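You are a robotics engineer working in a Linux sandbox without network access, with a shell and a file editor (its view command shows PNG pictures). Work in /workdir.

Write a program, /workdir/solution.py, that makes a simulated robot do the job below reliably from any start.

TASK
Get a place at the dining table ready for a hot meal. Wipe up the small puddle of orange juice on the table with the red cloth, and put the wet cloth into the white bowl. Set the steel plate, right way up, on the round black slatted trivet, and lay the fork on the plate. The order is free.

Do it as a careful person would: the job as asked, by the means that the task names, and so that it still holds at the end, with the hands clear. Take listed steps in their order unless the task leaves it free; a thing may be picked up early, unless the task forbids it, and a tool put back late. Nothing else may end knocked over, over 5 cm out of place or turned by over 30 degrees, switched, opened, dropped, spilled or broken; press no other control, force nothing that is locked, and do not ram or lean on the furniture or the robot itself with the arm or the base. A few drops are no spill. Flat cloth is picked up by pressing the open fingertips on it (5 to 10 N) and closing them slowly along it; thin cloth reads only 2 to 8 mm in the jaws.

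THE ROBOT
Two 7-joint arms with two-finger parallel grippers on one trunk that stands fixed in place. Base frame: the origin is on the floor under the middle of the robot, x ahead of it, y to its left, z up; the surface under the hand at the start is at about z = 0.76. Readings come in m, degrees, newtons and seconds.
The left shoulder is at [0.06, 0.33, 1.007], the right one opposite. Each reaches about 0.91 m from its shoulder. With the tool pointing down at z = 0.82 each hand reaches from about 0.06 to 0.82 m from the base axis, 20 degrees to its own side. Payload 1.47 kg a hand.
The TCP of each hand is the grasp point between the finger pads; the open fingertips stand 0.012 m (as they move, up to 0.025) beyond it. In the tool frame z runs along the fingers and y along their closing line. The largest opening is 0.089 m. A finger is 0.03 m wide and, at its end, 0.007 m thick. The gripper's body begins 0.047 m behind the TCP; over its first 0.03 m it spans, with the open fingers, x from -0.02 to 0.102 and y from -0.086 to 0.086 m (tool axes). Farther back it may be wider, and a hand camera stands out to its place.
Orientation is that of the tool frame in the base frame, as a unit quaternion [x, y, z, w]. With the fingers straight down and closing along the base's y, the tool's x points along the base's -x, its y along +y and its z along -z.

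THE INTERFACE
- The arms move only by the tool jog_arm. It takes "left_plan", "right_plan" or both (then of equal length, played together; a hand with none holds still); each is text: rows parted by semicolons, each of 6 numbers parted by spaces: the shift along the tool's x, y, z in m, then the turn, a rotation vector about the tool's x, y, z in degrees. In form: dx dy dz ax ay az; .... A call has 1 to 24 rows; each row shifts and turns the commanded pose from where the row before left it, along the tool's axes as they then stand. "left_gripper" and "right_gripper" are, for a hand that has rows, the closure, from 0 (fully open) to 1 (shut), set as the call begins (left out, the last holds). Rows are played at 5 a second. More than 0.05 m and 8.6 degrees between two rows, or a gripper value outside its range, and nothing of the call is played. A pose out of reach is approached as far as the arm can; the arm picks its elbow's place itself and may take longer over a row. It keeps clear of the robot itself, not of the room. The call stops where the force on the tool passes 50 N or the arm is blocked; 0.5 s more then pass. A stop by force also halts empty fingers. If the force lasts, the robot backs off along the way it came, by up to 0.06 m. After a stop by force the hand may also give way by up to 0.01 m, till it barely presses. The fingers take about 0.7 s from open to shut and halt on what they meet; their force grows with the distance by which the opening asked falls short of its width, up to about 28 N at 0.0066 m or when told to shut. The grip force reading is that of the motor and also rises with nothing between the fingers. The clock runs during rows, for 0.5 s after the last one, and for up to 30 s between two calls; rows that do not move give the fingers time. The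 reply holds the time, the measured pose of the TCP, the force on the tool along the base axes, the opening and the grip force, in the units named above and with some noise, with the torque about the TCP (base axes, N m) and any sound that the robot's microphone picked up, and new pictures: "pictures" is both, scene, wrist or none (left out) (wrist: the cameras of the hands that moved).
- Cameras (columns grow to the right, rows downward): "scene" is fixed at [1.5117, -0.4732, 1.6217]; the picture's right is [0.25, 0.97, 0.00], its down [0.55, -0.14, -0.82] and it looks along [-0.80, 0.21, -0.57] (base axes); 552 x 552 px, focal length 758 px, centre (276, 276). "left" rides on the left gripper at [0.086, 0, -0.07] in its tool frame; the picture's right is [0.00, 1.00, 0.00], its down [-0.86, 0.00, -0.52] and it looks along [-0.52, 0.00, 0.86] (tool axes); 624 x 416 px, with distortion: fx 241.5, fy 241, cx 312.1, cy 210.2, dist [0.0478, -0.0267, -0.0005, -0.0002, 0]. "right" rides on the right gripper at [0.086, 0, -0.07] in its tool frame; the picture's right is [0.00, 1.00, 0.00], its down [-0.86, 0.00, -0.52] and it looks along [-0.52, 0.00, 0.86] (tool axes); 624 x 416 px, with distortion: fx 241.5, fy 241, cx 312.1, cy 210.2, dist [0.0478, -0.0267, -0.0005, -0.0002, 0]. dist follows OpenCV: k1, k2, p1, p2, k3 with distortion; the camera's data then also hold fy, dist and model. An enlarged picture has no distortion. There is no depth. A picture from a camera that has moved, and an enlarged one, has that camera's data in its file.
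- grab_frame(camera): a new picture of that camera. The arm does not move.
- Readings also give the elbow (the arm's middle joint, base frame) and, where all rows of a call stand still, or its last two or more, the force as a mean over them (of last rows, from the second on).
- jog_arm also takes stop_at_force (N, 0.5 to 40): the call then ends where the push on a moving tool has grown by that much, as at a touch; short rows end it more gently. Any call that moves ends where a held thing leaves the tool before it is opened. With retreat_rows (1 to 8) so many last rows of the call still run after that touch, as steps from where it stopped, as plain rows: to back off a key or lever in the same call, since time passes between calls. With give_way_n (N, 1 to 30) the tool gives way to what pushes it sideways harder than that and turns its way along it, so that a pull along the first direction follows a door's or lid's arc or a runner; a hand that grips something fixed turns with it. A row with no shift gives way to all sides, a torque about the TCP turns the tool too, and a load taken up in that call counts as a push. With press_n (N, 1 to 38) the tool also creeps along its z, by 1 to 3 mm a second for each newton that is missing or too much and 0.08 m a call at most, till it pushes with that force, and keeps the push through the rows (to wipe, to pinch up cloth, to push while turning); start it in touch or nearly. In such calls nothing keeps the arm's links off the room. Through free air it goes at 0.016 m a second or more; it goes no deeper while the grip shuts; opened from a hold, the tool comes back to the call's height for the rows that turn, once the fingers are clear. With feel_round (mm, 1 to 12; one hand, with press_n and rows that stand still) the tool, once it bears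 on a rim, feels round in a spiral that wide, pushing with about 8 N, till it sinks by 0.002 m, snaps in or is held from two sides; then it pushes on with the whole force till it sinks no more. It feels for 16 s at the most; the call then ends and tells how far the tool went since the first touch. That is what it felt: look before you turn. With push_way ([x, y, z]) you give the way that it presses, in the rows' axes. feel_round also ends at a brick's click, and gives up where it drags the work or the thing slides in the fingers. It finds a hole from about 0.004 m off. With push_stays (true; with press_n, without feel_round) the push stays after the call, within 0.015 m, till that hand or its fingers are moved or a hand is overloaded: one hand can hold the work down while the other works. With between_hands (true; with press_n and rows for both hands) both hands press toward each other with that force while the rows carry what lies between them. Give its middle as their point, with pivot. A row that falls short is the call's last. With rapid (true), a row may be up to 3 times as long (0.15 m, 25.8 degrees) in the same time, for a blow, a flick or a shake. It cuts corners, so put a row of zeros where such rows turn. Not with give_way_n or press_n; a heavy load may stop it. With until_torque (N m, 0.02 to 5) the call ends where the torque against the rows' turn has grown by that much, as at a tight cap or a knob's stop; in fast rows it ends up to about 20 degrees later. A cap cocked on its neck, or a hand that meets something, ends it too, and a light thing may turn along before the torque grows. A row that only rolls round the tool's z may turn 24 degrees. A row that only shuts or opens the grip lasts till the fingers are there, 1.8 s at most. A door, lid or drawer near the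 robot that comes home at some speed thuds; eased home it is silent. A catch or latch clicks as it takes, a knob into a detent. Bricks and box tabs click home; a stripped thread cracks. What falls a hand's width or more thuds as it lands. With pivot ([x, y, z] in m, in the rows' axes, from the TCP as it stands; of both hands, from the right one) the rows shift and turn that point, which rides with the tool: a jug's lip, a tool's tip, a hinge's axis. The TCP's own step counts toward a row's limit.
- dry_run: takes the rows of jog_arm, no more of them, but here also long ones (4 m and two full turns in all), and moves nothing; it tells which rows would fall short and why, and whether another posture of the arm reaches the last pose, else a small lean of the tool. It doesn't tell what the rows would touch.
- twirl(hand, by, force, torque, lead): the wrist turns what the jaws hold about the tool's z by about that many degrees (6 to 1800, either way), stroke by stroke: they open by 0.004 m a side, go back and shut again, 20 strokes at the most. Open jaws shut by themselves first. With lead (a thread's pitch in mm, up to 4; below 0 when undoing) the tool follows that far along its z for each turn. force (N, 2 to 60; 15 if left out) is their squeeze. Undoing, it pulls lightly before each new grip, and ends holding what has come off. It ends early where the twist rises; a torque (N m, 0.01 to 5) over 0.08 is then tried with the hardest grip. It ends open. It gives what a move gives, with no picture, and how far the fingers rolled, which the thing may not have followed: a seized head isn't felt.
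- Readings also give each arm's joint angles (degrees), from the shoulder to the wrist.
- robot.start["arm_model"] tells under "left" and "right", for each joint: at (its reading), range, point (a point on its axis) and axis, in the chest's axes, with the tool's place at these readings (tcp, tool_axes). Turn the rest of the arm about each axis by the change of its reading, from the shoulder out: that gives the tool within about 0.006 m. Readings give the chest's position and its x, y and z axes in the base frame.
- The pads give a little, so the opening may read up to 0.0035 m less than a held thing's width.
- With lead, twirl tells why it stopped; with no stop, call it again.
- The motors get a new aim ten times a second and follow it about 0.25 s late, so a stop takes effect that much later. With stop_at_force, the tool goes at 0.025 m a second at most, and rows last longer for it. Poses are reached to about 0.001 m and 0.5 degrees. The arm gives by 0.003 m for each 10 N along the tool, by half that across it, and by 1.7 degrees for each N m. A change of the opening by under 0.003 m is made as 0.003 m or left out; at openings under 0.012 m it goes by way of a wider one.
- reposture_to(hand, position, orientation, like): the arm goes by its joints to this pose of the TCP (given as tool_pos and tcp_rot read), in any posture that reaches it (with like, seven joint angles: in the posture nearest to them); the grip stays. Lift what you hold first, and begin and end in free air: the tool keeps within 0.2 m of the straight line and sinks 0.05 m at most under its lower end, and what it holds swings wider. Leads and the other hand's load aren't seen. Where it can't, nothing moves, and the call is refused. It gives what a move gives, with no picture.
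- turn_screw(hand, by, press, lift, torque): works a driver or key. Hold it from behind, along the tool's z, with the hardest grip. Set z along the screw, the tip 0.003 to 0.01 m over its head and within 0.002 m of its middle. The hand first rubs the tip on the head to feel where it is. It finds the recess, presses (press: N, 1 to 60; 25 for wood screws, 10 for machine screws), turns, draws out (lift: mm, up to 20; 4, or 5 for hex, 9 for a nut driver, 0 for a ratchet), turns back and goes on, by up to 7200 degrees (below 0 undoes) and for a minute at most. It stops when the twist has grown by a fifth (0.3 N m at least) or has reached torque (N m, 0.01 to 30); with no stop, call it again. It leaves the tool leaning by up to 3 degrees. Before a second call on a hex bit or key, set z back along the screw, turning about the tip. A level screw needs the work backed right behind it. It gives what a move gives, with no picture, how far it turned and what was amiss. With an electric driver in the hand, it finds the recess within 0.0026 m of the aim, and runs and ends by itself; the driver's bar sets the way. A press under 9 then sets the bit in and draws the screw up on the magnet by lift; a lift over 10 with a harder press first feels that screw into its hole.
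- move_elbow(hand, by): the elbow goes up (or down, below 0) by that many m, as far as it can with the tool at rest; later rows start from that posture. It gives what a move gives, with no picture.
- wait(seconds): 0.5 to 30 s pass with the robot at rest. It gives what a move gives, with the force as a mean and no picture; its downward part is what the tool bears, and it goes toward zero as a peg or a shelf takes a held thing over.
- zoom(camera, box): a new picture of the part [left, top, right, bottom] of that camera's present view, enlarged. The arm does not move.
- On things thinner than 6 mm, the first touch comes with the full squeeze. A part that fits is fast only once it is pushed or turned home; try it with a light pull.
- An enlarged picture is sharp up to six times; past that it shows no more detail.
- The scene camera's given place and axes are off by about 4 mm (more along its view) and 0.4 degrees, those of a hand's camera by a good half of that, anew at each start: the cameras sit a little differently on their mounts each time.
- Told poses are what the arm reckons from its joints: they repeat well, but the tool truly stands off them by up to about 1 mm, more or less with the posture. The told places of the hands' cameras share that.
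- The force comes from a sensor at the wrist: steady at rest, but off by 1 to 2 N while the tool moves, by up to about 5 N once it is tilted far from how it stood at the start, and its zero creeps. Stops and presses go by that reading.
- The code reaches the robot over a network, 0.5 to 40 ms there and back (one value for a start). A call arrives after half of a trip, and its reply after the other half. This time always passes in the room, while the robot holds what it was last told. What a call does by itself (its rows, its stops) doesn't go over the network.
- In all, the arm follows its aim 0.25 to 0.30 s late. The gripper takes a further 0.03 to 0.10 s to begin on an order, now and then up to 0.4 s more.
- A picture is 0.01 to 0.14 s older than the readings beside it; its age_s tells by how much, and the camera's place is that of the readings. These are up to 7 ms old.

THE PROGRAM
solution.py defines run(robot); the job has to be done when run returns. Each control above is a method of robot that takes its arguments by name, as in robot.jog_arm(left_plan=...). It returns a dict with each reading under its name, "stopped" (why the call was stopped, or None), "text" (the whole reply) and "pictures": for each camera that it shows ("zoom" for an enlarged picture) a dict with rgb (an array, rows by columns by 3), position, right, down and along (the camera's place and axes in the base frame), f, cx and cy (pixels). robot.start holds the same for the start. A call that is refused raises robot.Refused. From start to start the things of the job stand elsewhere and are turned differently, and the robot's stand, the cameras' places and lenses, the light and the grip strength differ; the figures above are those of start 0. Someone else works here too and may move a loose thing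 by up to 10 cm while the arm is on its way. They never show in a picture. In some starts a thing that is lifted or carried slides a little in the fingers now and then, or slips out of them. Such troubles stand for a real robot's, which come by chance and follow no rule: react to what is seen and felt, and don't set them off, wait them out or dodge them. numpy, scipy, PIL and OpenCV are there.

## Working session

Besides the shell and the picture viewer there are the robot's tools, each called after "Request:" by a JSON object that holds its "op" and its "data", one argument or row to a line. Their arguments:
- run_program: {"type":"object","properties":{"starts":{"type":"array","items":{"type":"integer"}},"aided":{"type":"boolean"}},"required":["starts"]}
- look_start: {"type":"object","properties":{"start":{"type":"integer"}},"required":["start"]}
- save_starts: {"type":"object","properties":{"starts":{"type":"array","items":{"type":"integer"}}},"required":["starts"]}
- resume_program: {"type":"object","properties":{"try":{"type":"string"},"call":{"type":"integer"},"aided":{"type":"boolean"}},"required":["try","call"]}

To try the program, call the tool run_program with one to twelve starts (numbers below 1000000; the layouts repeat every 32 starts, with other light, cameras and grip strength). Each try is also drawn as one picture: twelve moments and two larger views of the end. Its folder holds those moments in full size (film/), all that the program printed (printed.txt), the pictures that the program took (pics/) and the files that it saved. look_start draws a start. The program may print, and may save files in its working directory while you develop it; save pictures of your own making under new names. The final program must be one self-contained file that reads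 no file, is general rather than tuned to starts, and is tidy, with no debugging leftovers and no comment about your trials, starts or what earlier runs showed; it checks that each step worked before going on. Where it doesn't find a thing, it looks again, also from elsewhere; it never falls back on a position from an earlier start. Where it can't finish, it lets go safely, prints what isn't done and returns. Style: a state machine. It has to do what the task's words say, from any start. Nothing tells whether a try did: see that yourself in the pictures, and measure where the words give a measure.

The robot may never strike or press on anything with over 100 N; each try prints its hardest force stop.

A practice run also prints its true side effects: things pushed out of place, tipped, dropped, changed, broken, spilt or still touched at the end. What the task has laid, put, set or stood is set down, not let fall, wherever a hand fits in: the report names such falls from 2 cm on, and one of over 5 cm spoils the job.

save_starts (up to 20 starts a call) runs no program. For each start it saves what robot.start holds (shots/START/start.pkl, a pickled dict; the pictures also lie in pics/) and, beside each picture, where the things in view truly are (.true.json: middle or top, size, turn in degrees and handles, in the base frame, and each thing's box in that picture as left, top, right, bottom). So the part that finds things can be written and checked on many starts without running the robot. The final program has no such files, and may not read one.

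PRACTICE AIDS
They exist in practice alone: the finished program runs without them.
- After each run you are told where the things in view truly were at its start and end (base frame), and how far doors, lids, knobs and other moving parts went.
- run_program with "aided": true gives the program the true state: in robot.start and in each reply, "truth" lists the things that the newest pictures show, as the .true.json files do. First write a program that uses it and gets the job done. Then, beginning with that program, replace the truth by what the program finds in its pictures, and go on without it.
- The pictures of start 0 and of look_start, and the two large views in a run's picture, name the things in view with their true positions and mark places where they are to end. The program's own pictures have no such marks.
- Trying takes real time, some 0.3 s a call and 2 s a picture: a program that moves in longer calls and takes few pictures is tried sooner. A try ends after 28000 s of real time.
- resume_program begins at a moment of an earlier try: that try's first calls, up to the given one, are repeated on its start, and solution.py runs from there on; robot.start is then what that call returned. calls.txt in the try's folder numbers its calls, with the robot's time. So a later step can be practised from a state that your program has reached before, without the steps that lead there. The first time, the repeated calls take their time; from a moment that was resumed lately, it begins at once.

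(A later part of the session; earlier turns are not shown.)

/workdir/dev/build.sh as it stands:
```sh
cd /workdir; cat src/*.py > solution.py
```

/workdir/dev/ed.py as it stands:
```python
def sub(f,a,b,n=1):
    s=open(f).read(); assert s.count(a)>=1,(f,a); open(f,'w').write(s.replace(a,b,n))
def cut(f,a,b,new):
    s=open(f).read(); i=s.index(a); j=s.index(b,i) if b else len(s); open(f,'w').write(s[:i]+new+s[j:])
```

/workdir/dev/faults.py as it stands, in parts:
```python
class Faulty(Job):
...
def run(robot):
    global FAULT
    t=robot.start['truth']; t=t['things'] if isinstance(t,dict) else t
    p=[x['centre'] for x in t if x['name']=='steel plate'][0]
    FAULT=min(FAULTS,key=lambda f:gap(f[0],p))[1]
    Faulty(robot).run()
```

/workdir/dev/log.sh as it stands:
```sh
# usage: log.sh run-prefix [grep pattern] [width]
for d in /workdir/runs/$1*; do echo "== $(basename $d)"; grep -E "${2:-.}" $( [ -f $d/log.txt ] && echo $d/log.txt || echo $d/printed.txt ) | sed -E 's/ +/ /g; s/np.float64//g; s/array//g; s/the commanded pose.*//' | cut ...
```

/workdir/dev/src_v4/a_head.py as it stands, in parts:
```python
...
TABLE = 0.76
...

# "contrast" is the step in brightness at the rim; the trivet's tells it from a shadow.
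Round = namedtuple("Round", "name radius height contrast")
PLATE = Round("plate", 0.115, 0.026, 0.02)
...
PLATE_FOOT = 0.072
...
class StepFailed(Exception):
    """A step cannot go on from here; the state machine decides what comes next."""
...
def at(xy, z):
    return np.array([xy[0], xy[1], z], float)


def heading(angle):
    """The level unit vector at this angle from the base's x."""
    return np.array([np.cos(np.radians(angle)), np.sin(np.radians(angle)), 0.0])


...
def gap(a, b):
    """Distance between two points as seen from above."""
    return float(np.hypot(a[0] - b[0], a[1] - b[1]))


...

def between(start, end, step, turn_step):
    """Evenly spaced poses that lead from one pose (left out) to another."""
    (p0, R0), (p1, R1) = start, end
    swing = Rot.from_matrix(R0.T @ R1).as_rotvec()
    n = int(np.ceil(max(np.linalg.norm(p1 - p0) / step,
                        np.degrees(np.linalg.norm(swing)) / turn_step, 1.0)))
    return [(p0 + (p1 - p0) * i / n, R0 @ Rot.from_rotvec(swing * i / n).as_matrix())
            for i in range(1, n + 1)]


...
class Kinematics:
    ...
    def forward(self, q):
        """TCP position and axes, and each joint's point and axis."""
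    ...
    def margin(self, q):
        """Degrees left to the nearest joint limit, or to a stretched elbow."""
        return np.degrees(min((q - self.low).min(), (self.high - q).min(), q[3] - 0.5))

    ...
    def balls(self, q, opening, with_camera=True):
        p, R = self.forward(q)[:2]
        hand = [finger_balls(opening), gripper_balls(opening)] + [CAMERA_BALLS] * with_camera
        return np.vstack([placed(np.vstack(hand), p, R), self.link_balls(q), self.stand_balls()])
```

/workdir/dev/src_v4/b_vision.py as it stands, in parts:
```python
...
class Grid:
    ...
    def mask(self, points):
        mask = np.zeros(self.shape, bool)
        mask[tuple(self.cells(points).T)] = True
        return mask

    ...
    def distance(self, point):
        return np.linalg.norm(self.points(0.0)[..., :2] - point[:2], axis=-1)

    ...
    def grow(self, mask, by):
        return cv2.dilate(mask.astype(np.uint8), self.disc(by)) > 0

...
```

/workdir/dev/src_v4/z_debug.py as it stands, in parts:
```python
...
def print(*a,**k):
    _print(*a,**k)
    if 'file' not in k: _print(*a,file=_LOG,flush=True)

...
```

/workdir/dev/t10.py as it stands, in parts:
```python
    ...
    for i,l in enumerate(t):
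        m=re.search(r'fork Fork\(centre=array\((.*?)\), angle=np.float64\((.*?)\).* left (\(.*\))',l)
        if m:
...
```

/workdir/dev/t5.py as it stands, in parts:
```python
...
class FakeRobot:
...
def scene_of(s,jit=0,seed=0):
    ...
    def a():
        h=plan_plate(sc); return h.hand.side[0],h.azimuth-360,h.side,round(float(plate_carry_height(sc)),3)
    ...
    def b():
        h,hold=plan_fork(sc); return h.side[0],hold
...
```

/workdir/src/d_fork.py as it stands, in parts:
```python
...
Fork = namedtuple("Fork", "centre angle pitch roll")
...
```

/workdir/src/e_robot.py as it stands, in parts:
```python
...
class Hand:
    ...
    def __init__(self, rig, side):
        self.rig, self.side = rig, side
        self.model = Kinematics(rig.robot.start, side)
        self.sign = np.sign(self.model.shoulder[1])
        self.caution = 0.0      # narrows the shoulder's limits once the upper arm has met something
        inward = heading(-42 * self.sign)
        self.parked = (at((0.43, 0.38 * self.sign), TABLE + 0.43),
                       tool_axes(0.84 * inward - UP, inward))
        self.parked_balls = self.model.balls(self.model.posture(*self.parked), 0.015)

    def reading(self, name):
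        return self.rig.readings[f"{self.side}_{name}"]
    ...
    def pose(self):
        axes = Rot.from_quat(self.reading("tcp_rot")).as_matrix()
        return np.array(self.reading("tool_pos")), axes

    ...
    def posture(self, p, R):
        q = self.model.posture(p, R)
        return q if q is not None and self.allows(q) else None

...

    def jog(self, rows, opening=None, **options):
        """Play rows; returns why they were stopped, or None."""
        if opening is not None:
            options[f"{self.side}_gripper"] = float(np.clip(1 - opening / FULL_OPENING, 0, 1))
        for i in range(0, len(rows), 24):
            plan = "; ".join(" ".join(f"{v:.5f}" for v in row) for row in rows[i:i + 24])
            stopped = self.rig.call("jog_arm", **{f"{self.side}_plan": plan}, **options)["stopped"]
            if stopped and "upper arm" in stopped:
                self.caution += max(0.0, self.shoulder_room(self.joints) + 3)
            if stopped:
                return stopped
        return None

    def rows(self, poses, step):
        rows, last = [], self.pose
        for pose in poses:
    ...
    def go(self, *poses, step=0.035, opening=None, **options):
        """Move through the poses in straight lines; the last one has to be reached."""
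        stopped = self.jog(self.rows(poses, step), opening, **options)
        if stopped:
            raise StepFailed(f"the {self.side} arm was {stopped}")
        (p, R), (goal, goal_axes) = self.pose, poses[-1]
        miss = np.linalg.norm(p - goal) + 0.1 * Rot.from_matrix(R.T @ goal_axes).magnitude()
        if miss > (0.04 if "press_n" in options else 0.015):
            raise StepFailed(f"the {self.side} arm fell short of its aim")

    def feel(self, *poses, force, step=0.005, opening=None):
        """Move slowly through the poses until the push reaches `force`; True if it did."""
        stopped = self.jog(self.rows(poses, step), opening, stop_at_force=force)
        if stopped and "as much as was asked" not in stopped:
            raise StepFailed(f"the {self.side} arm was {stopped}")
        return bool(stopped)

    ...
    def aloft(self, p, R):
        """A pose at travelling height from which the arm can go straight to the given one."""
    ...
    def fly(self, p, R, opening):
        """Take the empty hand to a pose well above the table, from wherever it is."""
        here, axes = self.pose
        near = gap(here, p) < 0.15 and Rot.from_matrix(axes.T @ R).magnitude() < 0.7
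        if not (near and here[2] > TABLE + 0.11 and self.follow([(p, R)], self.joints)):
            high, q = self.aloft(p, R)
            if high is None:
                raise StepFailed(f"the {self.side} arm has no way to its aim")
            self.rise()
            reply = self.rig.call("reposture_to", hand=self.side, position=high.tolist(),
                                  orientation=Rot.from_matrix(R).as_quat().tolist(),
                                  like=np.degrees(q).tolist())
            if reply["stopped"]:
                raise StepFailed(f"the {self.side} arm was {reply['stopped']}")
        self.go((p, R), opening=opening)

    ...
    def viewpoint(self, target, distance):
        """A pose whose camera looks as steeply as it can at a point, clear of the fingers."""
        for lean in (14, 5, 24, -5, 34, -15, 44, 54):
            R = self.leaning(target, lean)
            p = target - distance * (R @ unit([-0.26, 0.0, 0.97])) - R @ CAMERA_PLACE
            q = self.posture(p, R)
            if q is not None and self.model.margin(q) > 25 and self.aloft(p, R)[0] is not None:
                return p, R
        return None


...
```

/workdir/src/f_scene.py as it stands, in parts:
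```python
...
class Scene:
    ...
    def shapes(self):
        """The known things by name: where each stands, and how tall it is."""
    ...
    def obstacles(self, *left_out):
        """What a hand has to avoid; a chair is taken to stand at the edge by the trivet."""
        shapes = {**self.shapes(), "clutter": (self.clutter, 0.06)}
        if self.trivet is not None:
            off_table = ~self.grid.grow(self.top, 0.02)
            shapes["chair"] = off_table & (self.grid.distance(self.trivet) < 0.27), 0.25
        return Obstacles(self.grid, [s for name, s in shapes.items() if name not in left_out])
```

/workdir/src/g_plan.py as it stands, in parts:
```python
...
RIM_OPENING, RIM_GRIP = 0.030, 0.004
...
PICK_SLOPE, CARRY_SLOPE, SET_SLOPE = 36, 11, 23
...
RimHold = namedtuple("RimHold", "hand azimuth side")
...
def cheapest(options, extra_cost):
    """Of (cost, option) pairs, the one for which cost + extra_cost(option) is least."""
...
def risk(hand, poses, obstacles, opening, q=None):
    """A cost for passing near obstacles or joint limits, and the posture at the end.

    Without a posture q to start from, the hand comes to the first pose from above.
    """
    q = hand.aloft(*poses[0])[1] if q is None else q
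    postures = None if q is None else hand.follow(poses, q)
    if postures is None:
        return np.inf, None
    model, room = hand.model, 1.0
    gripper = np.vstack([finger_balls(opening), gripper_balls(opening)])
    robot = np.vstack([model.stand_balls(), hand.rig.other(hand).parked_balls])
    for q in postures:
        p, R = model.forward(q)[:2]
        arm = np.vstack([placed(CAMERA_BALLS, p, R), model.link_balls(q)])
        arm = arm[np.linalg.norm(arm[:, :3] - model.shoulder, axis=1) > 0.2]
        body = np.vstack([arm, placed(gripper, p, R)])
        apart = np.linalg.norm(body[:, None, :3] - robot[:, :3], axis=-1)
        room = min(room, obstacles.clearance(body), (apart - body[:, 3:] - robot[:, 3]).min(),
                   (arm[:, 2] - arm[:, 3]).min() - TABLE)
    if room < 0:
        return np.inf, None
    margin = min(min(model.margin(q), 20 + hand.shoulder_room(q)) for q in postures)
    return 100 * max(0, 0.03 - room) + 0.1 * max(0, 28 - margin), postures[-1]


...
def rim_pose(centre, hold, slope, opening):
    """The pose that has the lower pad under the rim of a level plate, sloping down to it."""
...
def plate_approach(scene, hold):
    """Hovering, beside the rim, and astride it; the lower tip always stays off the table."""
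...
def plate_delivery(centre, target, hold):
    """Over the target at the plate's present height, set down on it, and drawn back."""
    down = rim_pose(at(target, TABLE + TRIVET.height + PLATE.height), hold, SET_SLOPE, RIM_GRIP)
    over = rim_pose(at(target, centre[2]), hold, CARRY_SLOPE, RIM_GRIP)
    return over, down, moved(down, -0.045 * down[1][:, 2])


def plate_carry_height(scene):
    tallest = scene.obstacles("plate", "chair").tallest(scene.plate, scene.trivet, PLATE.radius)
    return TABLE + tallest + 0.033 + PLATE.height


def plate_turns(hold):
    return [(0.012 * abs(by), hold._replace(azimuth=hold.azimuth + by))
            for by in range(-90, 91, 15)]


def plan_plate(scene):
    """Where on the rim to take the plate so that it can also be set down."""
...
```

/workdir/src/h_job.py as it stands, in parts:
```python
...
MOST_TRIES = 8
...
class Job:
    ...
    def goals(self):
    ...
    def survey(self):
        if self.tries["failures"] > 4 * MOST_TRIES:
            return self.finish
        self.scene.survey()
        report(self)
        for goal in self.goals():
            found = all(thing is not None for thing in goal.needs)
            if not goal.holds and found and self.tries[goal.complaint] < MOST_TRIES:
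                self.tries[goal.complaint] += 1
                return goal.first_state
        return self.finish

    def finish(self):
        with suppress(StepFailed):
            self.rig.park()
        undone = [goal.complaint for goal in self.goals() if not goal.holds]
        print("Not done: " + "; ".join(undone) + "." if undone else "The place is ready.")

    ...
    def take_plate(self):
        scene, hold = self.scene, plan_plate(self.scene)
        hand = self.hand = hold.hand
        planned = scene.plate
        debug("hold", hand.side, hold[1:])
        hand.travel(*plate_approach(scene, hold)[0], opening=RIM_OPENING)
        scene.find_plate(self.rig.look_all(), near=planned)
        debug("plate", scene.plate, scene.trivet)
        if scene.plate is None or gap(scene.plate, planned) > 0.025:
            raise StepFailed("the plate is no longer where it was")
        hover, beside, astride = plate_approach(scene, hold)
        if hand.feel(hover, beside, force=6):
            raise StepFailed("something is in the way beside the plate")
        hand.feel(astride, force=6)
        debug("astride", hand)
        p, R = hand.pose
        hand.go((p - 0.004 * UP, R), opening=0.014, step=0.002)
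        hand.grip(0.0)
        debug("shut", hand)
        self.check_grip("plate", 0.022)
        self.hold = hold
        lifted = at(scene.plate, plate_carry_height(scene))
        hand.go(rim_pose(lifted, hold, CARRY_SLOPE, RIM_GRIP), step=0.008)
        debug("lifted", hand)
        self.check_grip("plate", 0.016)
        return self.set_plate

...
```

```bash
cd /workdir && python3 - <<'EOF'
exec(open('dev/ed.py').read())
sub('src/a_head.py','''def between(start''','''def pose_gap(a, b):
    """How far two poses lie apart; a turn of 6 degrees counts as about a centimetre."""
    return np.linalg.norm(a[0] - b[0]) + 0.1 * Rot.from_matrix(a[1].T @ b[1]).magnitude()


def between(start''')
sub('src/e_robot.py','''        inward = heading(-42 * self.sign)
''','''        self.dead_ends = []     # poses at which the arm could not go on
        inward = heading(-42 * self.sign)
''')
sub('src/e_robot.py','''        self.parked_balls = self.model.balls(self.model.posture(*self.parked), 0.015)
''','''        self.parked_balls = self.model.balls(self.model.posture(*self.parked), 0.015)
        self.parked_balls[:, 3] += ARM_MARGIN
''')
sub('src/a_head.py','''
# "contrast"''','''ARM_MARGIN = 0.06                           # the robot lets its arms come no nearer each other

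# "contrast"''')
sub('src/e_robot.py','''    def jog(self, rows''','''    def dead_ends_near(self, poses):
        return sum(any(pose_gap(pose, end) < 0.07 for pose in poses) for end in self.dead_ends)

    def give_up(self, why):
        """End the step; unless the load has merely slipped, later plans avoid this pose."""
        if "left the tool" not in why:
            self.dead_ends.append(self.pose)
        raise StepFailed(f"the {self.side} arm {why}")

    def jog(self, rows''')
cut('src/e_robot.py','''        if stopped:
            raise StepFailed(f"the {self.side} arm was {stopped}")
        (p, R), (goal''','''    def feel(''','''        if stopped:
            self.give_up(f"was {stopped}")
        if pose_gap(self.pose, poses[-1]) > (0.04 if "press_n" in options else 0.015):
            self.give_up("fell short of its aim")

''')
sub('src/e_robot.py','''            raise StepFailed(f"the {self.side} arm was {stopped}")
        return bool(stopped)''','''            self.give_up(f"was {stopped}")
        return bool(stopped)''')
sub('src/e_robot.py','''                raise StepFailed(f"the {self.side} arm was {reply['stopped']}")''','''                self.give_up(f"was {reply['stopped']}")''')
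sub('src/e_robot.py','''            if q is not None and self.model.margin(q) > 25 and self.aloft(p, R)[0] is not None:
                return p, R
''','''            if q is None or self.model.margin(q) <= 25 or self.dead_ends_near([(p, R)]):
                continue
            if self.aloft(p, R)[0] is not None:
                return p, R
''')
sub('src/g_plan.py','''    """A cost for passing near obstacles or joint limits, and the posture at the end.
''','''    """A cost for passing near obstacles, joint limits or dead ends, and the posture at the end.
''')
sub('src/g_plan.py','''    for q in postures:
        p, R = model.forward(q)[:2]
        arm =''','''    way = [model.forward(q)[:2] for q in postures]
    for q, (p, R) in zip(postures, way):
        arm =''')
sub('src/g_plan.py','''    return 100 * max(0, 0.03 - room) + 0.1 * max(0, 28 - margin), postures[-1]
''','''    cost = 100 * max(0, 0.03 - room) + 0.1 * max(0, 28 - margin) + 4 * hand.dead_ends_near(way)
    return cost, postures[-1]
''')
sub('src/h_job.py','''            raise StepFailed("something is in the way beside the plate")''','''            hand.give_up("has met something beside the plate")''')
EOF
cat > dev/t22.py <<'EOF'
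from t5 import *
import t5
def table(s,jit):
    rig,sc=scene_of(s)
    if s==5: sc.plate=np.array([0.349,-0.123,0.786]); sc.trivet=np.array([0.524,0.068,0.777]); sc.bowl=np.array([0.402,-0.452,0.827]); sc.fork=Fork(np.array([0.526,-0.165,0.76]),221,0,0)
    at_pick=sc.obstacles("plate"); at_place=sc.obstacles("plate","trivet")
    lifted=at(sc.plate,plate_carry_height(sc)); rows=[]
    for hand,az,side in product(rig.hands.values(),range(0,360,12),(1,-1)):
        hold=RimHold(hand,az,side)
        base=15*gap(hand.model.shoulder,sc.plate)-heading(az)[1]*hand.sign
        poses=[*plate_approach(sc,hold),rim_pose(lifted,hold,CARRY_SLOPE,RIM_GRIP)]
        first,q=risk(hand,poses,at_pick,RIM_OPENING)
        if q is None: continue
        c,end=cheapest(plate_turns(hold),lambda end:risk(hand,plate_delivery(lifted,sc.trivet,end),at_place,RIM_GRIP,q)[0])
        if end: rows.append((round(base+first+c,2),hand.side[0],az,side,round(base,2),round(first,2),round(c,2),end.azimuth-az))
    return f'== {s}\n'+'\n'.join(str(tuple(float(x) if isinstance(x,float) else x for x in r)) for r in sorted(rows)[:7])+f'\n n={len(rows)}'
if __name__=='__main__':
    with Pool(2) as P: print('\n'.join(P.starmap(table,[(s,0) for s in (5,21,30,16,18)])))
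EOF
cd dev && python3 t22.py
```

```text
multiprocessing.pool.RemoteTraceback: 
"""
Traceback (most recent call last):
  File "/workdir/dev/t22.py", line 4, in table
    rig,sc=scene_of(s)
           ~~~~~~~~^^^
  File "/workdir/dev/t5.py", line 8, in scene_of
    d=load(s); T=truth(s); rig=Rig(FakeRobot(d)); sc=Scene(rig)
  File "/workdir/dev/tab.py", line 2, in load
    def load(s): return pickle.load(open(f'shots/{s}/start.pkl','rb'))
                                    ~~~~^^^^^^^^^^^^^^^^^^^^^^^^^^^^^
FileNotFoundError: [Errno 2] No such file or directory: 'shots/21/start.pkl'
"""

The above exception was the direct cause of the following exception:

Traceback (most recent call last):
  File "/workdir/dev/t22.py", line 18, in <module>
    with Pool(2) as P: print('\n'.join(P.starmap(table,[(s,0) for s in (5,21,30,16,18)])))
                                       ~~~~~~~~~^^^^^^^^^^^^^^^^^^^^^^^^^^^^^^^^^^^^^^^^
FileNotFoundError: [Errno 2] No such file or directory: 'shots/21/start.pkl'
```

```bash
cd /workdir && grep -n "dead_ends\|ARM_MARGIN\|pose_gap\|give_up" src/*.py && python3 dev/t22.py
```

```text
src/a_head.py:27:ARM_MARGIN = 0.06                           # the robot lets its arms come no nearer each other
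src/a_head.py:87:def pose_gap(a, b):
src/e_robot.py:12:        self.dead_ends = []     # poses at which the arm could not go on
src/e_robot.py:17:        self.parked_balls[:, 3] += ARM_MARGIN
src/e_robot.py:75:    def dead_ends_near(self, poses):
src/e_robot.py:76:        return sum(any(pose_gap(pose, end) < 0.07 for pose in poses) for end in self.dead_ends)
src/e_robot.py:78:    def give_up(self, why):
src/e_robot.py:81:            self.dead_ends.append(self.pose)
src/e_robot.py:110:            self.give_up(f"was {stopped}")
src/e_robot.py:111:        if pose_gap(self.pose, poses[-1]) > (0.04 if "press_n" in options else 0.015):
src/e_robot.py:112:            self.give_up("fell short of its aim")
src/e_robot.py:118:            self.give_up(f"was {stopped}")
src/e_robot.py:158:                self.give_up(f"was {reply['stopped']}")
src/e_robot.py:177:            if q is None or self.model.margin(q) <= 25 or self.dead_ends_near([(p, R)]):
src/g_plan.py:56:    cost = 100 * max(0, 0.03 - room) + 0.1 * max(0, 28 - margin) + 4 * hand.dead_ends_near(way)
src/h_job.py:108:            hand.give_up("has met something beside the plate")
== 5
(9.87, 'r', 252, 1, 4.38, 3.94, 1.54, -15)
(9.91, 'r', 300, -1, 4.47, 2.18, 3.26, -45)
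(9.91, 'r', 300, 1, 4.47, 2.19, 3.26, -45)
(10.91, 'r', 252, -1, 4.38, 5.05, 1.47, -15)
(11.27, 'l', 156, 1, 7.66, 0.0, 3.61, 75)
(12.02, 'l', 168, 1, 7.85, 1.17, 3.0, 60)
 n=6
== 21
(5.79, 'r', 324, 1, 3.6, 0.98, 1.22, -60)
(6.69, 'r', 12, -1, 4.39, 0.0, 2.3, -90)
(6.69, 'r', 12, 1, 4.39, 0.0, 2.3, -90)
(6.74, 'r', 0, -1, 4.18, 0.88, 1.67, -90)
(6.74, 'r', 0, 1, 4.18, 0.88, 1.67, -90)
(7.83, 'r', 336, 1, 3.78, 2.09, 1.96, -90)
(8.52, 'r', 348, -1, 3.98, 2.36, 2.18, -75)
 n=10
== 30
(7.75, 'r', 12, -1, 4.37, 0.15, 3.23, -90)
(7.75, 'r', 12, 1, 4.37, 0.15, 3.23, -90)
(8.0, 'r', 252, -1, 3.21, 2.85, 1.94, -15)
(9.86, 'r', 0, -1, 4.16, 2.78, 2.92, -60)
(9.86, 'r', 0, 1, 4.16, 2.78, 2.92, -60)
 n=5
== 16
(5.25, 'r', 336, -1, 4.35, 0.0, 0.9, -75)
(5.41, 'r', 324, 1, 4.17, 0.0, 1.24, -75)
(5.43, 'r', 336, 1, 4.35, 0.0, 1.08, -90)
(5.63, 'r', 348, -1, 4.55, 0.0, 1.08, -90)
(6.02, 'r', 348, 1, 4.55, 0.0, 1.47, -90)
(6.94, 'r', 312, 1, 4.01, 1.57, 1.36, -45)
(7.01, 'r', 0, -1, 4.75, 0.91, 1.35, -90)
 n=11
== 18
(5.51, 'r', 312, 1, 4.06, 0.55, 0.9, -75)
(6.48, 'r', 324, 1, 4.21, 1.37, 0.9, -75)
(6.71, 'r', 324, -1, 4.21, 1.78, 0.72, -60)
(7.92, 'r', 252, -1, 3.85, 2.67, 1.4, 0)
(8.1, 'r', 336, -1, 4.39, 2.81, 0.9, -75)
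(8.28, 'r', 336, 1, 4.39, 2.81, 1.08, -90)
(10.98, 'r', 0, 1, 4.8, 3.27, 2.91, -90)
 n=9
```

```bash
cd /workdir && nproc && cat > dev/t23.py <<'EOF'
from t5 import *
def free(sc,name,xy,ang=0):
    g=sc.grid; sh=sc.shapes()
    if name=='plate': m=g.distance(xy)<PLATE.radius+0.005; on=g.distance(xy)<PLATE_FOOT
    else:
        line=np.linspace(-0.1,0.1,40)[:,None]*heading(ang); m=g.grow(g.mask(at(xy,0)+line),0.015); on=m
    if (on&~sc.top).any() or (m&sc.clutter).any(): return False
    if (m&g.mask(sc.spill.points)).any(): return False
    return not any((m&k).any() for n,(k,_) in sh.items() if n!=name)
def one(s):
    rig,sc=scene_of(s); rng=np.random.default_rng(s); o=f'{s:3d} '
    base=sc.plate,sc.trivet,sc.bowl,sc.fork
    for mode in ['jit']*2+['plate']*4:
        j=lambda:np.r_[rng.normal(0,0.003,2),0]
        sc.plate,sc.trivet,sc.bowl=(b+j() for b in base[:3]); sc.fork=base[3]._replace(centre=base[3].centre+j())
        if mode=='plate':
            for _ in range(100):
                p=base[0]+rng.uniform(0.04,0.1)*heading(rng.uniform(0,360))
                if free(sc,'plate',p): sc.plate=p; break
            else: o+='(none) '; continue
        try:
            h=plan_plate(sc); o+=f'{h.hand.side[0]}{h.azimuth} '
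        except StepFailed:
            o+=f'FAIL{np.round(sc.plate[:2],3)}'
            sc.fork=Fork(at(sc.plate,TABLE+0.004),0,0,0)
            try: h=plan_plate(sc); o+=f'->{h.hand.side[0]}{h.azimuth} '
            except StepFailed: o+='->FAIL '
    return o
if __name__=='__main__':
    with Pool(2) as P: print('\n'.join(P.map(one,range(32))))
EOF
time python3 dev/t23.py
```

```text
2
  0 r312 r312 r300 r312 r324 r324 
  1 r276 r276 r276 r276 r264 r276 
  2 r288 r264 r252 r252 r264 r264 
  3 r276 r276 r276 r276 r276 r276 
  4 r276 r276 r264 r276 r276 r264 
  5 r300 r300 r252 r324 r252 r264 
  6 r276 r276 r264 r276 r288 r252 
  7 r276 r276 r276 r276 r252 r276 
  8 r276 r276 r264 r276 r276 r276 
  9 r276 r276 r252 r288 r264 r276 
 10 r276 r288 r276 r288 r276 r276 
 11 r276 r276 r276 r264 r264 r276 
 12 r276 r276 r264 r276 r276 r276 
 13 r288 r288 r276 r276 r288 r264 
 14 r276 r276 r276 r264 r276 r276 
 15 r276 r276 r288 r276 r276 r264 
 16 r336 r336 r348 r348 r324 r312 
 17 r276 r276 r276 r276 r276 r276 
 18 r312 r312 r336 r324 r312 r336 
 19 r276 r276 r264 r264 r276 r276 
 20 r276 r276 r252 r276 r276 r264 
 21 r324 r324 r336 r312 r312 r312 
 22 r276 r276 r276 r264 r276 r276 
 23 r276 r276 r276 r276 r276 r276 
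 24 r276 r276 r276 r264 r288 r264 
 25 r276 r276 r252 r264 r264 r264 
 26 r276 r264 r264 r264 r276 r276 
 27 r288 r288 r276 r276 r276 r276 
 28 r336 r336 r348 r336 r336 r324 
 29 r276 r276 r276 r276 r264 r264 
 30 r12 r12 r300 r0 r252 r252 
 31 r276 r276 r276 r276 r276 r276 
real	1m1.363s
user	1m46.043s
sys	0m1.474s
```

```bash
cd /workdir && python3 - <<'EOF'
exec(open('dev/ed.py').read())
cut('src/h_job.py','''        for goal in self.goals():
            found''','''    def finish(self):''','''        workable = [goal for goal in self.goals()
                    if not goal.holds and self.tries[goal.complaint] < MOST_TRIES
                    and all(thing is not None for thing in goal.needs)]
        if not workable:
            return self.finish
        # A goal that has used half of its tries waits for the others, which may make room.
        goal = min(workable, key=lambda each: self.tries[each.complaint] >= MOST_TRIES / 2)
        self.tries[goal.complaint] += 1
        return goal.first_state

''')
EOF
cat dev/fault.py; sed -n 1,200p dev/faults.py
```

```text
# usage: fault.py start:name ...
import sys,os; sys.path.insert(0,'dev'); from tab import truth
os.system('sh dev/build.sh')
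F=[(truth(int(a.split(':')[0])%32)['steel plate']['centre'],a.split(':')[1]) for a in sys.argv[1:]]
open('solution.py','a').write(f'\nFAULTS={[(list(map(float,c)),n) for c,n in F]}\n'+open('dev/faults.py').read())

class Faulty(Job):
    done=False
    def survey(self):
        r=super().survey()
        t=self.rig.robot.grab_frame(camera='scene')['truth']; t=t['things'] if isinstance(t,dict) else t
        debug('TRUTH',[(x['name'],x['centre'],x.get('yaw'),x.get('tilt')) for x in t if x['name'] in('steel plate','trivet','fork','cereal bowl')]); return r
    def once(self,*names):
        if not self.done and FAULT in names:
            self.done=True; print('   FAULT',FAULT); return True
    def drop(self,w=0.03):
        self.hand.grip(w)
        if isinstance(self.hold,ForkHold): self.scene.fork_hint=at(self.hand.pose[0],TABLE)
        self.hold=None; raise StepFailed('dropped on purpose')
    def lay_fork(self):
        s,h,(fork,grasp)=self.scene,self.hand,self.hold
        if self.once('side'):
            low=carrying(grasp,fork,fork._replace(centre=fork_lift(s,fork)[1].centre+0.02*UP))
            c=fork_lift(s,fork)[1].centre+0.028*UP
            for sg in (1,-1):
                P=turned(low,c,turn(heading(fork.angle),sg*50))
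                if h.follow([low,P],h.joints): break
            h.go(low,P); self.drop()
        if self.once('high'):
            p,R=h.pose; c=fork_lift(s,fork)[-1].centre
            h.go(turned((p+0.03*UP,R),c,turn(heading(fork.angle),35))); self.drop()
        if self.once('rim','rim2','rim3'):
            d={'rim':0.075,'rim2':0.11,'rim3':0.055}[FAULT]
            c=s.plate+d*unit(at(fork.centre-s.plate,0))+0.02*UP
            h.go(carrying(grasp,fork,fork._replace(centre=c))); self.drop()
        return super().lay_fork()
    def set_plate(self):
        s,h=self.scene,self.hand
        if self.once('p_half','p_off','p_near','p_3','p_8'):
            d={'p_half':0.12,'p_off':0.05,'p_near':0.17,'p_3':0.02,'p_8':0.08}[FAULT]
            c=at(s.trivet+d*unit(at(s.plate-s.trivet,0)),plate_carry_height(s))
            h.go(rim_pose(c,self.hold,CARRY_SLOPE,RIM_GRIP),step=0.02); h.grip(0.06); self.drop(0.06)
        return super().set_plate()
    def wipe(self):
        s,h=self.scene,self.hand
        if self.once('c_puddle'):
            h.go((at(s.puddle.centre,h.pose[0][2]),h.leaning(s.puddle.centre,22))); self.drop(0.05)
        if self.once('c_here'): self.drop(0.05)
        return super().wipe()
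    def stow_cloth(self):
        s,h=self.scene,self.hand
        if self.once('c_rim','c_rim2','c_in'):
            d={'c_rim':0.075,'c_rim2':0.11,'c_in':0.03}[FAULT]
            h.go(moved(plan_stow(s,h,self.hold.hang)[0],d*unit(at(at(s.puddle.centre,0)-at(s.bowl,0),0)))); self.drop(0.05)
        return super().stow_cloth()

def run(robot):
    global FAULT
    t=robot.start['truth']; t=t['things'] if isinstance(t,dict) else t
    p=[x['centre'] for x in t if x['name']=='steel plate'][0]
    FAULT=min(FAULTS,key=lambda f:gap(f[0],p))[1]
    Faulty(robot).run()
```

```bash
cd /workdir && python3 - <<'EOF'
exec(open('dev/ed.py').read())
sub('dev/faults.py','    Faulty(robot).run()','''    job=Faulty(robot)
    if FAULT=='forkfirst': job.tries["the plate is not on the trivet"]=4
    if FAULT=='nomargin':
        for h in job.rig.hands.values(): h.parked_balls[:,3]-=ARM_MARGIN
    job.run()''')
EOF
python3 dev/fault.py 325:nomargin 30:forkfirst 1:forkfirst 7:forkfirst 21:forkfirst 2:forkfirst; tail -3 solution.py
```

```text
    if FAULT=='nomargin':
        for h in job.rig.hands.values(): h.parked_balls[:,3]-=ARM_MARGIN
    job.run()
```

Request:
{"op": "run_program", "data": {
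  "starts": [325,30,1,7,21,2],
  "aided": true
}}

```text
start 325: the program ran to its end; ended at 186 s after 165 calls; force stops 0; side effects: none; picture: runs/029_start325/film.png
truly, at the start (base frame, m): red cloth middle [0.677, -0.536, 0.773], its own corners [[0.733, -0.408, 0.763], [0.609, -0.495, 0.766], [0.572, -0.561, 0.783], [0.79, -0.505, 0.781]], 51% lying open; cereal bowl middle [0.396, -0.452, 0.794], turned -135.0 degrees; steel plate middle [0.347, -0.12, 0.774], turned -135.0 degrees; trivet middle [0.523, 0.071, 0.769], turned -135.0 degrees; fork middle [0.526, -0.16, 0.771], turned -139.0 degrees
truly, at the end (base frame, m): red cloth middle [0.396, -0.439, 0.804], its own corners [[0.369, -0.427, 0.776], [0.346, -0.427, 0.807], [0.358, -0.426, 0.783], [0.399, -0.389, 0.819]], 18% lying open; cereal bowl middle [0.396, -0.452, 0.794], turned -135.0 degrees; steel plate middle [0.523, 0.073, 0.792], turned -129.0 degrees; trivet middle [0.523, 0.071, 0.769], turned -135.0 degrees; fork middle [0.538, 0.084, 0.801], turned -139.0 degrees
   0.0 s  survey
   9.3 s  take_plate
          the left arm fell short of its aim
  19.4 s  let_go
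  21.5 s  survey
  27.1 s  take_plate
  47.9 s  set_plate
  61.9 s  survey
  67.4 s  take_fork
          the fork is not in the grip (0.0000 m)
  83.5 s  let_go
  86.3 s  survey
  91.3 s  take_fork
 109.4 s  lay_fork
 118.2 s  survey
 123.0 s  take_cloth
 144.1 s  wipe
 161.5 s  stow_cloth
 171.0 s  survey
 181.6 s  finish
The place is ready.

start 30: the program ran to its end; ended at 155 s after 135 calls; force stops 0; side effects: none; picture: runs/029_start30/film.png
truly, at the start (base frame, m): red cloth middle [0.677, -0.536, 0.773], its own corners [[0.733, -0.408, 0.763], [0.609, -0.495, 0.766], [0.572, -0.561, 0.783], [0.79, -0.505, 0.781]], 51% lying open; cereal bowl middle [0.396, -0.452, 0.794], turned -135.0 degrees; steel plate middle [0.306, -0.201, 0.774], turned -35.0 degrees; trivet middle [0.523, 0.071, 0.769], turned -135.0 degrees; fork middle [0.54, -0.231, 0.771], turned 34.0 degrees; spoon middle [0.531, -0.708, 0.768], turned 45.0 degrees
truly, at the end (base frame, m): red cloth middle [0.395, -0.449, 0.803], its own corners [[0.376, -0.416, 0.784], [0.342, -0.435, 0.823], [0.342, -0.445, 0.794], [0.415, -0.435, 0.786]], 20% lying open; cereal bowl middle [0.396, -0.452, 0.794], turned -135.0 degrees; steel plate middle [0.53, 0.065, 0.792], turned -69.0 degrees; fork middle [0.512, 0.059, 0.801], turned 14.0 degrees
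   0.0 s  survey
   9.5 s  take_fork
  30.5 s  lay_fork
  39.1 s  survey
  43.5 s  take_cloth
  66.5 s  wipe
  83.9 s  stow_cloth
  94.1 s  survey
 104.7 s  take_plate
 121.9 s  set_plate
 135.7 s  survey
 150.9 s  finish
The place is ready.

start 1: the program ran to its end; ended at 249 s after 208 calls; force stops 0; side effects: none; picture: runs/029_start1/film.png
truly, at the start (base frame, m): red cloth middle [0.908, -0.151, 0.773], its own corners [[0.857, -0.02, 0.763], [0.831, -0.169, 0.766], [0.851, -0.242, 0.783], [0.966, -0.049, 0.781]], 51% lying open; cereal bowl middle [0.65, -0.29, 0.794], turned -90.0 degrees; steel plate middle [0.405, -0.147, 0.774], turned 127.0 degrees; trivet middle [0.37, 0.17, 0.769], turned -90.0 degrees; fork middle [0.653, 0.099, 0.771], turned 170.0 degrees
truly, at the end (base frame, m): red cloth middle [0.643, -0.293, 0.801], its own corners [[0.628, -0.248, 0.785], [0.591, -0.288, 0.82], [0.599, -0.346, 0.857], [0.636, -0.272, 0.776]], 18% lying open; cereal bowl middle [0.65, -0.29, 0.794], turned -90.0 degrees; steel plate middle [0.378, 0.172, 0.792], turned 143.0 degrees; trivet middle [0.37, 0.17, 0.769], turned -90.0 degrees; fork middle [0.398, 0.18, 0.801], turned -162.0 degrees
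   0.0 s  survey
   7.2 s  take_fork
          the fork is not in the grip (0.0000 m)
  23.1 s  let_go
  25.8 s  survey
  30.9 s  take_fork
  56.5 s  lay_fork
  64.9 s  survey
  70.9 s  take_cloth
  92.4 s  wipe
 109.6 s  stow_cloth
 119.5 s  survey
 129.8 s  take_plate
 149.6 s  set_plate
 163.2 s  survey
 245.2 s  finish
Not done: the fork is not on the plate.

start 7: the program ran to its end; ended at 151 s after 137 calls; force stops 0; side effects: none; picture: runs/029_start7/film.png
truly, at the start (base frame, m): red cloth middle [0.908, -0.101, 0.773], its own corners [[0.857, 0.03, 0.763], [0.831, -0.119, 0.766], [0.851, -0.193, 0.783], [0.966, 0.001, 0.781]], 51% lying open; cereal bowl middle [0.65, -0.24, 0.794], turned -90.0 degrees; steel plate middle [0.413, -0.126, 0.774], turned -132.0 degrees; trivet middle [0.37, 0.22, 0.769], turned -90.0 degrees; fork middle [0.572, 0.168, 0.771], turned -13.0 degrees; lid middle [0.749, 0.324, 0.771], turned -44.0 degrees
truly, at the end (base frame, m): red cloth middle [0.65, -0.247, 0.803], its own corners [[0.606, -0.191, 0.831], [0.595, -0.23, 0.806], [0.622, -0.317, 0.842], [0.652, -0.233, 0.774]], 21% lying open; cereal bowl middle [0.65, -0.24, 0.794], turned -90.0 degrees; steel plate middle [0.372, 0.227, 0.792], turned -116.0 degrees; trivet middle [0.37, 0.22, 0.769], turned -90.0 degrees; fork middle [0.352, 0.226, 0.801], turned 5.0 degrees
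   0.0 s  survey
   8.6 s  take_fork
  26.9 s  lay_fork
  35.4 s  survey
  41.5 s  take_cloth
  60.7 s  wipe
  77.6 s  stow_cloth
  87.3 s  survey
  97.5 s  take_plate
 115.4 s  set_plate
 131.0 s  survey
 146.8 s  finish
The place is ready.

start 21: the program ran to its end; ended at 154 s after 139 calls; force stops 0; side effects: none; picture: runs/029_start21/film.png
truly, at the start (base frame, m): red cloth middle [0.677, -0.536, 0.773], its own corners [[0.733, -0.408, 0.763], [0.609, -0.495, 0.766], [0.572, -0.561, 0.783], [0.79, -0.505, 0.781]], 51% lying open; cereal bowl middle [0.396, -0.452, 0.794], turned -135.0 degrees; steel plate middle [0.309, -0.204, 0.774], turned 30.0 degrees; trivet middle [0.523, 0.071, 0.769], turned -135.0 degrees; fork middle [0.609, -0.21, 0.771], turned 48.0 degrees; spoon middle [0.531, -0.708, 0.768], turned 45.0 degrees
truly, at the end (base frame, m): red cloth middle [0.396, -0.44, 0.804], its own corners [[0.361, -0.423, 0.783], [0.342, -0.438, 0.815], [0.358, -0.421, 0.79], [0.405, -0.41, 0.786]], 18% lying open; cereal bowl middle [0.396, -0.452, 0.794], turned -135.0 degrees; steel plate middle [0.521, 0.076, 0.792], turned -6.0 degrees; fork middle [0.492, 0.081, 0.801], turned 15.0 degrees
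   0.0 s  survey
   9.8 s  take_fork
  33.9 s  lay_fork
  42.3 s  survey
  46.5 s  take_cloth
  66.2 s  wipe
  84.3 s  stow_cloth
  94.7 s  survey
 105.3 s  take_plate
 122.9 s  set_plate
 135.6 s  survey
 149.8 s  finish
The place is ready.

start 2: the program ran to its end; ended at 470 s after 320 calls; force stops 0; side effects: none; picture: runs/029_start2/film.png
truly, at the start (base frame, m): red cloth middle [0.908, -0.151, 0.773], its own corners [[0.857, -0.02, 0.763], [0.831, -0.169, 0.766], [0.851, -0.242, 0.783], [0.966, -0.049, 0.781]], 51% lying open; cereal bowl middle [0.65, -0.29, 0.794], turned -90.0 degrees; steel plate middle [0.426, -0.07, 0.774], turned 174.0 degrees; trivet middle [0.37, 0.17, 0.769], turned -90.0 degrees; fork middle [0.766, 0.142, 0.771], turned -125.0 degrees
truly, at the end (base frame, m): red cloth middle [0.646, -0.29, 0.801], its own corners [[0.623, -0.247, 0.788], [0.592, -0.281, 0.826], [0.601, -0.28, 0.811], [0.645, -0.273, 0.774]], 17% lying open; cereal bowl middle [0.65, -0.29, 0.794], turned -90.0 degrees; steel plate middle [0.375, 0.175, 0.792], turned -170.0 degrees; trivet middle [0.37, 0.17, 0.769], turned -90.0 degrees; fork middle [0.855, 0.153, 0.771], turned -113.0 degrees
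   0.0 s  survey
   7.2 s  take_fork
          the fork is not in the grip (0.0000 m)
  32.3 s  let_go
  35.1 s  survey
  42.2 s  take_fork
          the fork is not in the grip (0.0000 m)
  77.9 s  let_go
  80.6 s  survey
  85.9 s  take_fork
          the fork is not in the grip (0.0000 m)
 124.1 s  let_go
 126.8 s  survey
 132.4 s  take_fork
          the fork is not in the grip (0.0000 m)
 172.5 s  let_go
 175.5 s  survey
 181.2 s  take_cloth
 211.1 s  wipe
 229.9 s  stow_cloth
 240.6 s  survey
 251.4 s  take_plate
 268.6 s  set_plate
 279.4 s  survey
 291.4 s  take_fork
          the fork is not in the grip (0.0000 m)
 332.7 s  let_go
 335.4 s  survey
 345.8 s  take_fork
          there is no clear way to take the fork
 353.4 s  let_go
 353.4 s  survey
 377.3 s  take_fork
          there is no clear way to take the fork
 386.4 s  let_go
 386.4 s  survey
 411.1 s  take_fork
          the fork is not in the grip (0.0000 m)
 451.6 s  let_go
 454.5 s  survey
 466.0 s  finish
Not done: the fork is not on the plate.
```

```bash
cd /workdir && sh dev/log.sh 029_start2/ "fork|hover|touch|shut" 260 | grep -v "rough" | cut -c1-260 | sed -E "s/TRUTH.*\('fork'/TRUTH fork/" | grep -v "trivet \[" | head -80
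```

```text
== balls.pkl
== calls.txt
== film
== film.png
== log.txt
== pics
== printed.txt
== solution.pygrep: /workdir/runs/029_start2/balls.pkl/printed.txt: Not a directory
grep: /workdir/runs/029_start2/calls.txt/printed.txt: Not a directory
grep: /workdir/runs/029_start2/film/printed.txt: No such file or directory
grep: /workdir/runs/029_start2/film.png/printed.txt: Not a directory
grep: /workdir/runs/029_start2/log.txt/printed.txt: Not a directory
grep: /workdir/runs/029_start2/pics/printed.txt: No such file or directory
grep: /workdir/runs/029_start2/printed.txt/printed.txt: Not a directory
grep: /workdir/runs/029_start2/solution.py/printed.txt: Not a directory
```

View /workdir/runs/029_start2/film.png

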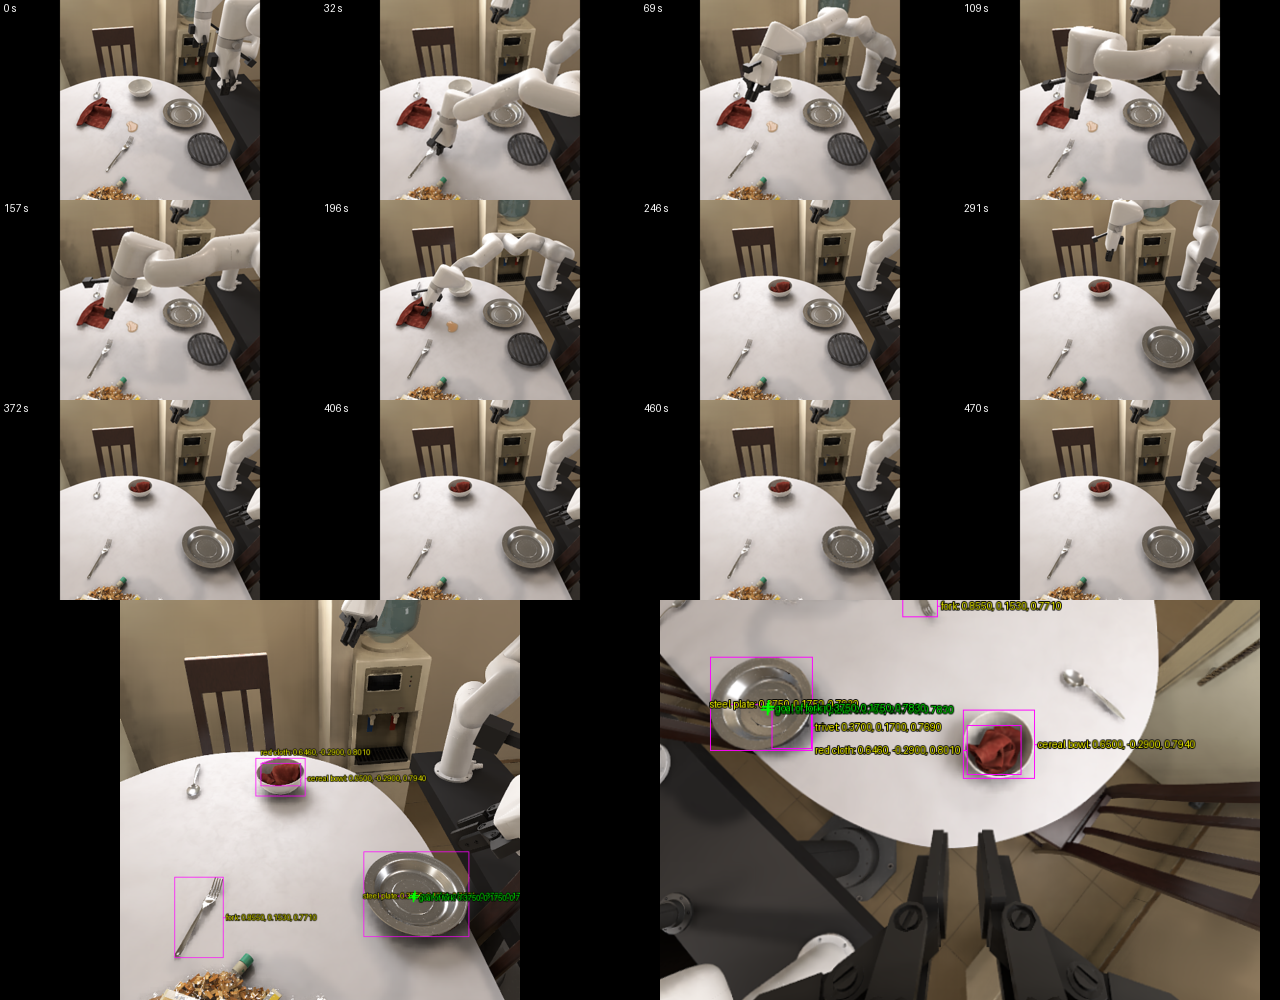

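```bash
cd /workdir && grep -E "TRUTH|\. fork|hover|touch|shut|take_" runs/029_start2/log.txt | sed -E "s/TRUTH.*\('fork'/TRUTH fork/; s/np.float64//g; s/ +/ /g" | cut -c1-220
```

```text
 . TRUTH fork, [0.766, 0.142, 0.771], -125.0, 0)]
 7.2 s take_fork
 . fork Fork(centre=array([0.764, 0.138, 0.76 ]), angle=(235.4818208737862), pitch=(0.0), roll=0) left (-0.008, 24, 7, -1)
 . hover Fork(centre=array([0.766, 0.138, 0.76 ]), angle=(235.41727676286834), pitch=(0.0), roll=0) 0.5500
 . touch [0.762 0.138 0.79 ] [0.763 0.138 0.792] w0.0352 F[ 0.3 -0.1 1. ] g0.1 m39 q[ 27. 56. -11.]
 . touch [0.762 0.138 0.79 ] [0.763 0.137 0.791] w0.0185 F[0. 0. 0.5] g0.0 m39 q[ 27. 56. -11.]
 . shut [0.763 0.137 0.791] w0.0000 F[0.4 0.2 0.1] g20.3 m39 q[ 27. 56. -11.]
 . TRUTH fork, [0.835, 0.162, 0.771], -125.0, 0)]
 42.2 s take_fork
 . fork Fork(centre=array([0.833, 0.158, 0.76 ]), angle=(235.63702574928206), pitch=(0.0), roll=0) right (0.05, 44, 7, -1)
 . hover Fork(centre=array([0.833, 0.159, 0.76 ]), angle=(235.29999611192267), pitch=(0.0), roll=0) 0.6973
 . touch [0.794 0.105 0.789] [0.794 0.105 0.791] w0.0356 F[-0.4 -0.5 0.3] g0.0 m15 q[23. 77. 15.]
 . touch [0.794 0.105 0.789] [0.794 0.106 0.792] w0.0180 F[-0.2 0. 1.5] g0.1 m14 q[23. 77. 15.]
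 . shut [0.794 0.106 0.793] w0.0000 F[ 0.4 -0.3 1.7] g22.0 m15 q[23. 77. 15.]
 . TRUTH fork, [0.847, 0.154, 0.771], -117.0, 0)]
 85.9 s take_fork
 . fork Fork(centre=array([0.846, 0.152, 0.76 ]), angle=(242.4737096122349), pitch=(0.0), roll=0) right (0.05, 44, 22, -1)
 . hover Fork(centre=array([0.846, 0.152, 0.76 ]), angle=(243.3303366616534), pitch=(0.0), roll=0) 0.5653
 . touch [0.811 0.095 0.793] [0.81 0.095 0.795] w0.0348 F[-0.3 -0.1 0.4] g0.1 m14 q[23. 78. 15.]
 . touch [0.811 0.095 0.793] [0.81 0.095 0.793] w0.0180 F[-0.1 0. 0.3] g0.0 m15 q[23. 78. 15.]
 . shut [0.81 0.095 0.793] w0.0000 F[-0.2 -0.2 0. ] g22.6 m14 q[23. 79. 15.]
 . TRUTH fork, [0.852, 0.154, 0.771], -115.0, 0)]
 132.4 s take_fork
 . fork Fork(centre=array([0.849, 0.149, 0.76 ]), angle=(245.3501333931529), pitch=(0.0), roll=0) right (0.05, 44, 32, -1)
 . hover Fork(centre=array([0.847, 0.154, 0.76 ]), angle=(243.263255146442), pitch=(0.0), roll=0) 0.5409
 . touch [0.808 0.099 0.795] [0.808 0.1 0.797] w0.0348 F[-0.4 0. 0. ] g0.1 m20 q[27. 77. 8.]
 . touch [0.808 0.099 0.795] [0.808 0.099 0.796] w0.0180 F[-0.4 -0.6 0.9] g0.0 m20 q[27. 77. 8.]
 . shut [0.808 0.099 0.796] w0.0000 F[-0.4 -0.4 -0.4] g22.7 m20 q[27. 77. 8.]
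 . TRUTH fork, [0.852, 0.154, 0.771], -114.0, 0)]
 181.2 s take_cloth
 . touch [ 0.864 -0.152 0.782] [ 0.864 -0.153 0.789] w0.0671 F[-0.3 -0.5 1.8] g0.9 m28 q[12. 67. 0.]
 . shut [ 0.865 -0.152 0.792] w0.0499 F[-0.1 -0.1 1. ] g0.3 m28 q[12. 67. 0.]
 . shut [ 0.865 -0.152 0.793] w0.0299 F[-0.6 0. 2.8] g0.8 m29 q[12. 67. -0.]
 . shut [ 0.865 -0.151 0.794] w0.0172 F[-0.7 -0.3 3.5] g7.5 m28 q[12. 67. 0.]
 . shut [ 0.865 -0.151 0.794] w0.0128 F[-0.6 0.1 3.3] g26.4 m29 q[12. 67. 0.]
 . touch [ 0.757 -0.048 0.792] [ 0.758 -0.048 0.803] w0.0123 F[-1.2 -0.4 2.1] g25.0 m43 q[19. 54. 4.]
 . TRUTH fork, [0.852, 0.154, 0.771], -114.0, 0)]
 251.4 s take_plate
 . shut [ 0.414 -0.174 0.793] w0.0143 F[ 0.2 -0.8 3.4] g27.8 m33 q[ 2. 12. -3.]
 . TRUTH fork, [0.852, 0.154, 0.771], -114.0, 0)]
 291.4 s take_fork
 . fork Fork(centre=array([0.849, 0.149, 0.76 ]), angle=(245.6126085282322), pitch=(0.0), roll=0) right (0.05, 44, 32, -1)
 . hover Fork(centre=array([0.848, 0.157, 0.76 ]), angle=(243.35462430087972), pitch=(0.0), roll=0) 0.5422
 . touch [0.81 0.101 0.795] [0.81 0.102 0.797] w0.0352 F[-0.3 0. 1. ] g0.0 m18 q[27. 78. 8.]
 . touch [0.81 0.101 0.795] [0.81 0.102 0.795] w0.0180 F[-0.6 -0.1 0.9] g0.1 m17 q[27. 78. 8.]
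 . shut [0.81 0.102 0.795] w0.0000 F[-0.5 0. 0.1] g23.0 m17 q[27. 78. 8.]
 . TRUTH fork, [0.854, 0.154, 0.771], -114.0, 0)]
 345.8 s take_fork
 . TRUTH fork, [0.854, 0.154, 0.771], -114.0, 0)]
 377.3 s take_fork
 . TRUTH fork, [0.854, 0.154, 0.771], -114.0, 0)]
 411.1 s take_fork
 . fork Fork(centre=array([0.851, 0.149, 0.76 ]), angle=(246.7111609937025), pitch=(0.0), roll=0) right (0.05, 44, 32, -1)
 . hover Fork(centre=array([0.849, 0.153, 0.76 ]), angle=(244.6403412789111), pitch=(0.0), roll=0) 0.5479
 . touch [0.812 0.097 0.795] [0.813 0.097 0.797] w0.0348 F[-0.4 -0.8 0.5] g0.2 m18 q[26. 78. 10.]
 . touch [0.812 0.097 0.795] [0.812 0.097 0.796] w0.0176 F[-0.1 -0.5 0.3] g0.1 m18 q[26. 78. 10.]
 . shut [0.812 0.097 0.796] w0.0000 F[ 0. -0.2 -0.5] g22.6 m18 q[26. 78. 10.]
 . TRUTH fork, [0.855, 0.153, 0.771], -113.0, 0)]
```

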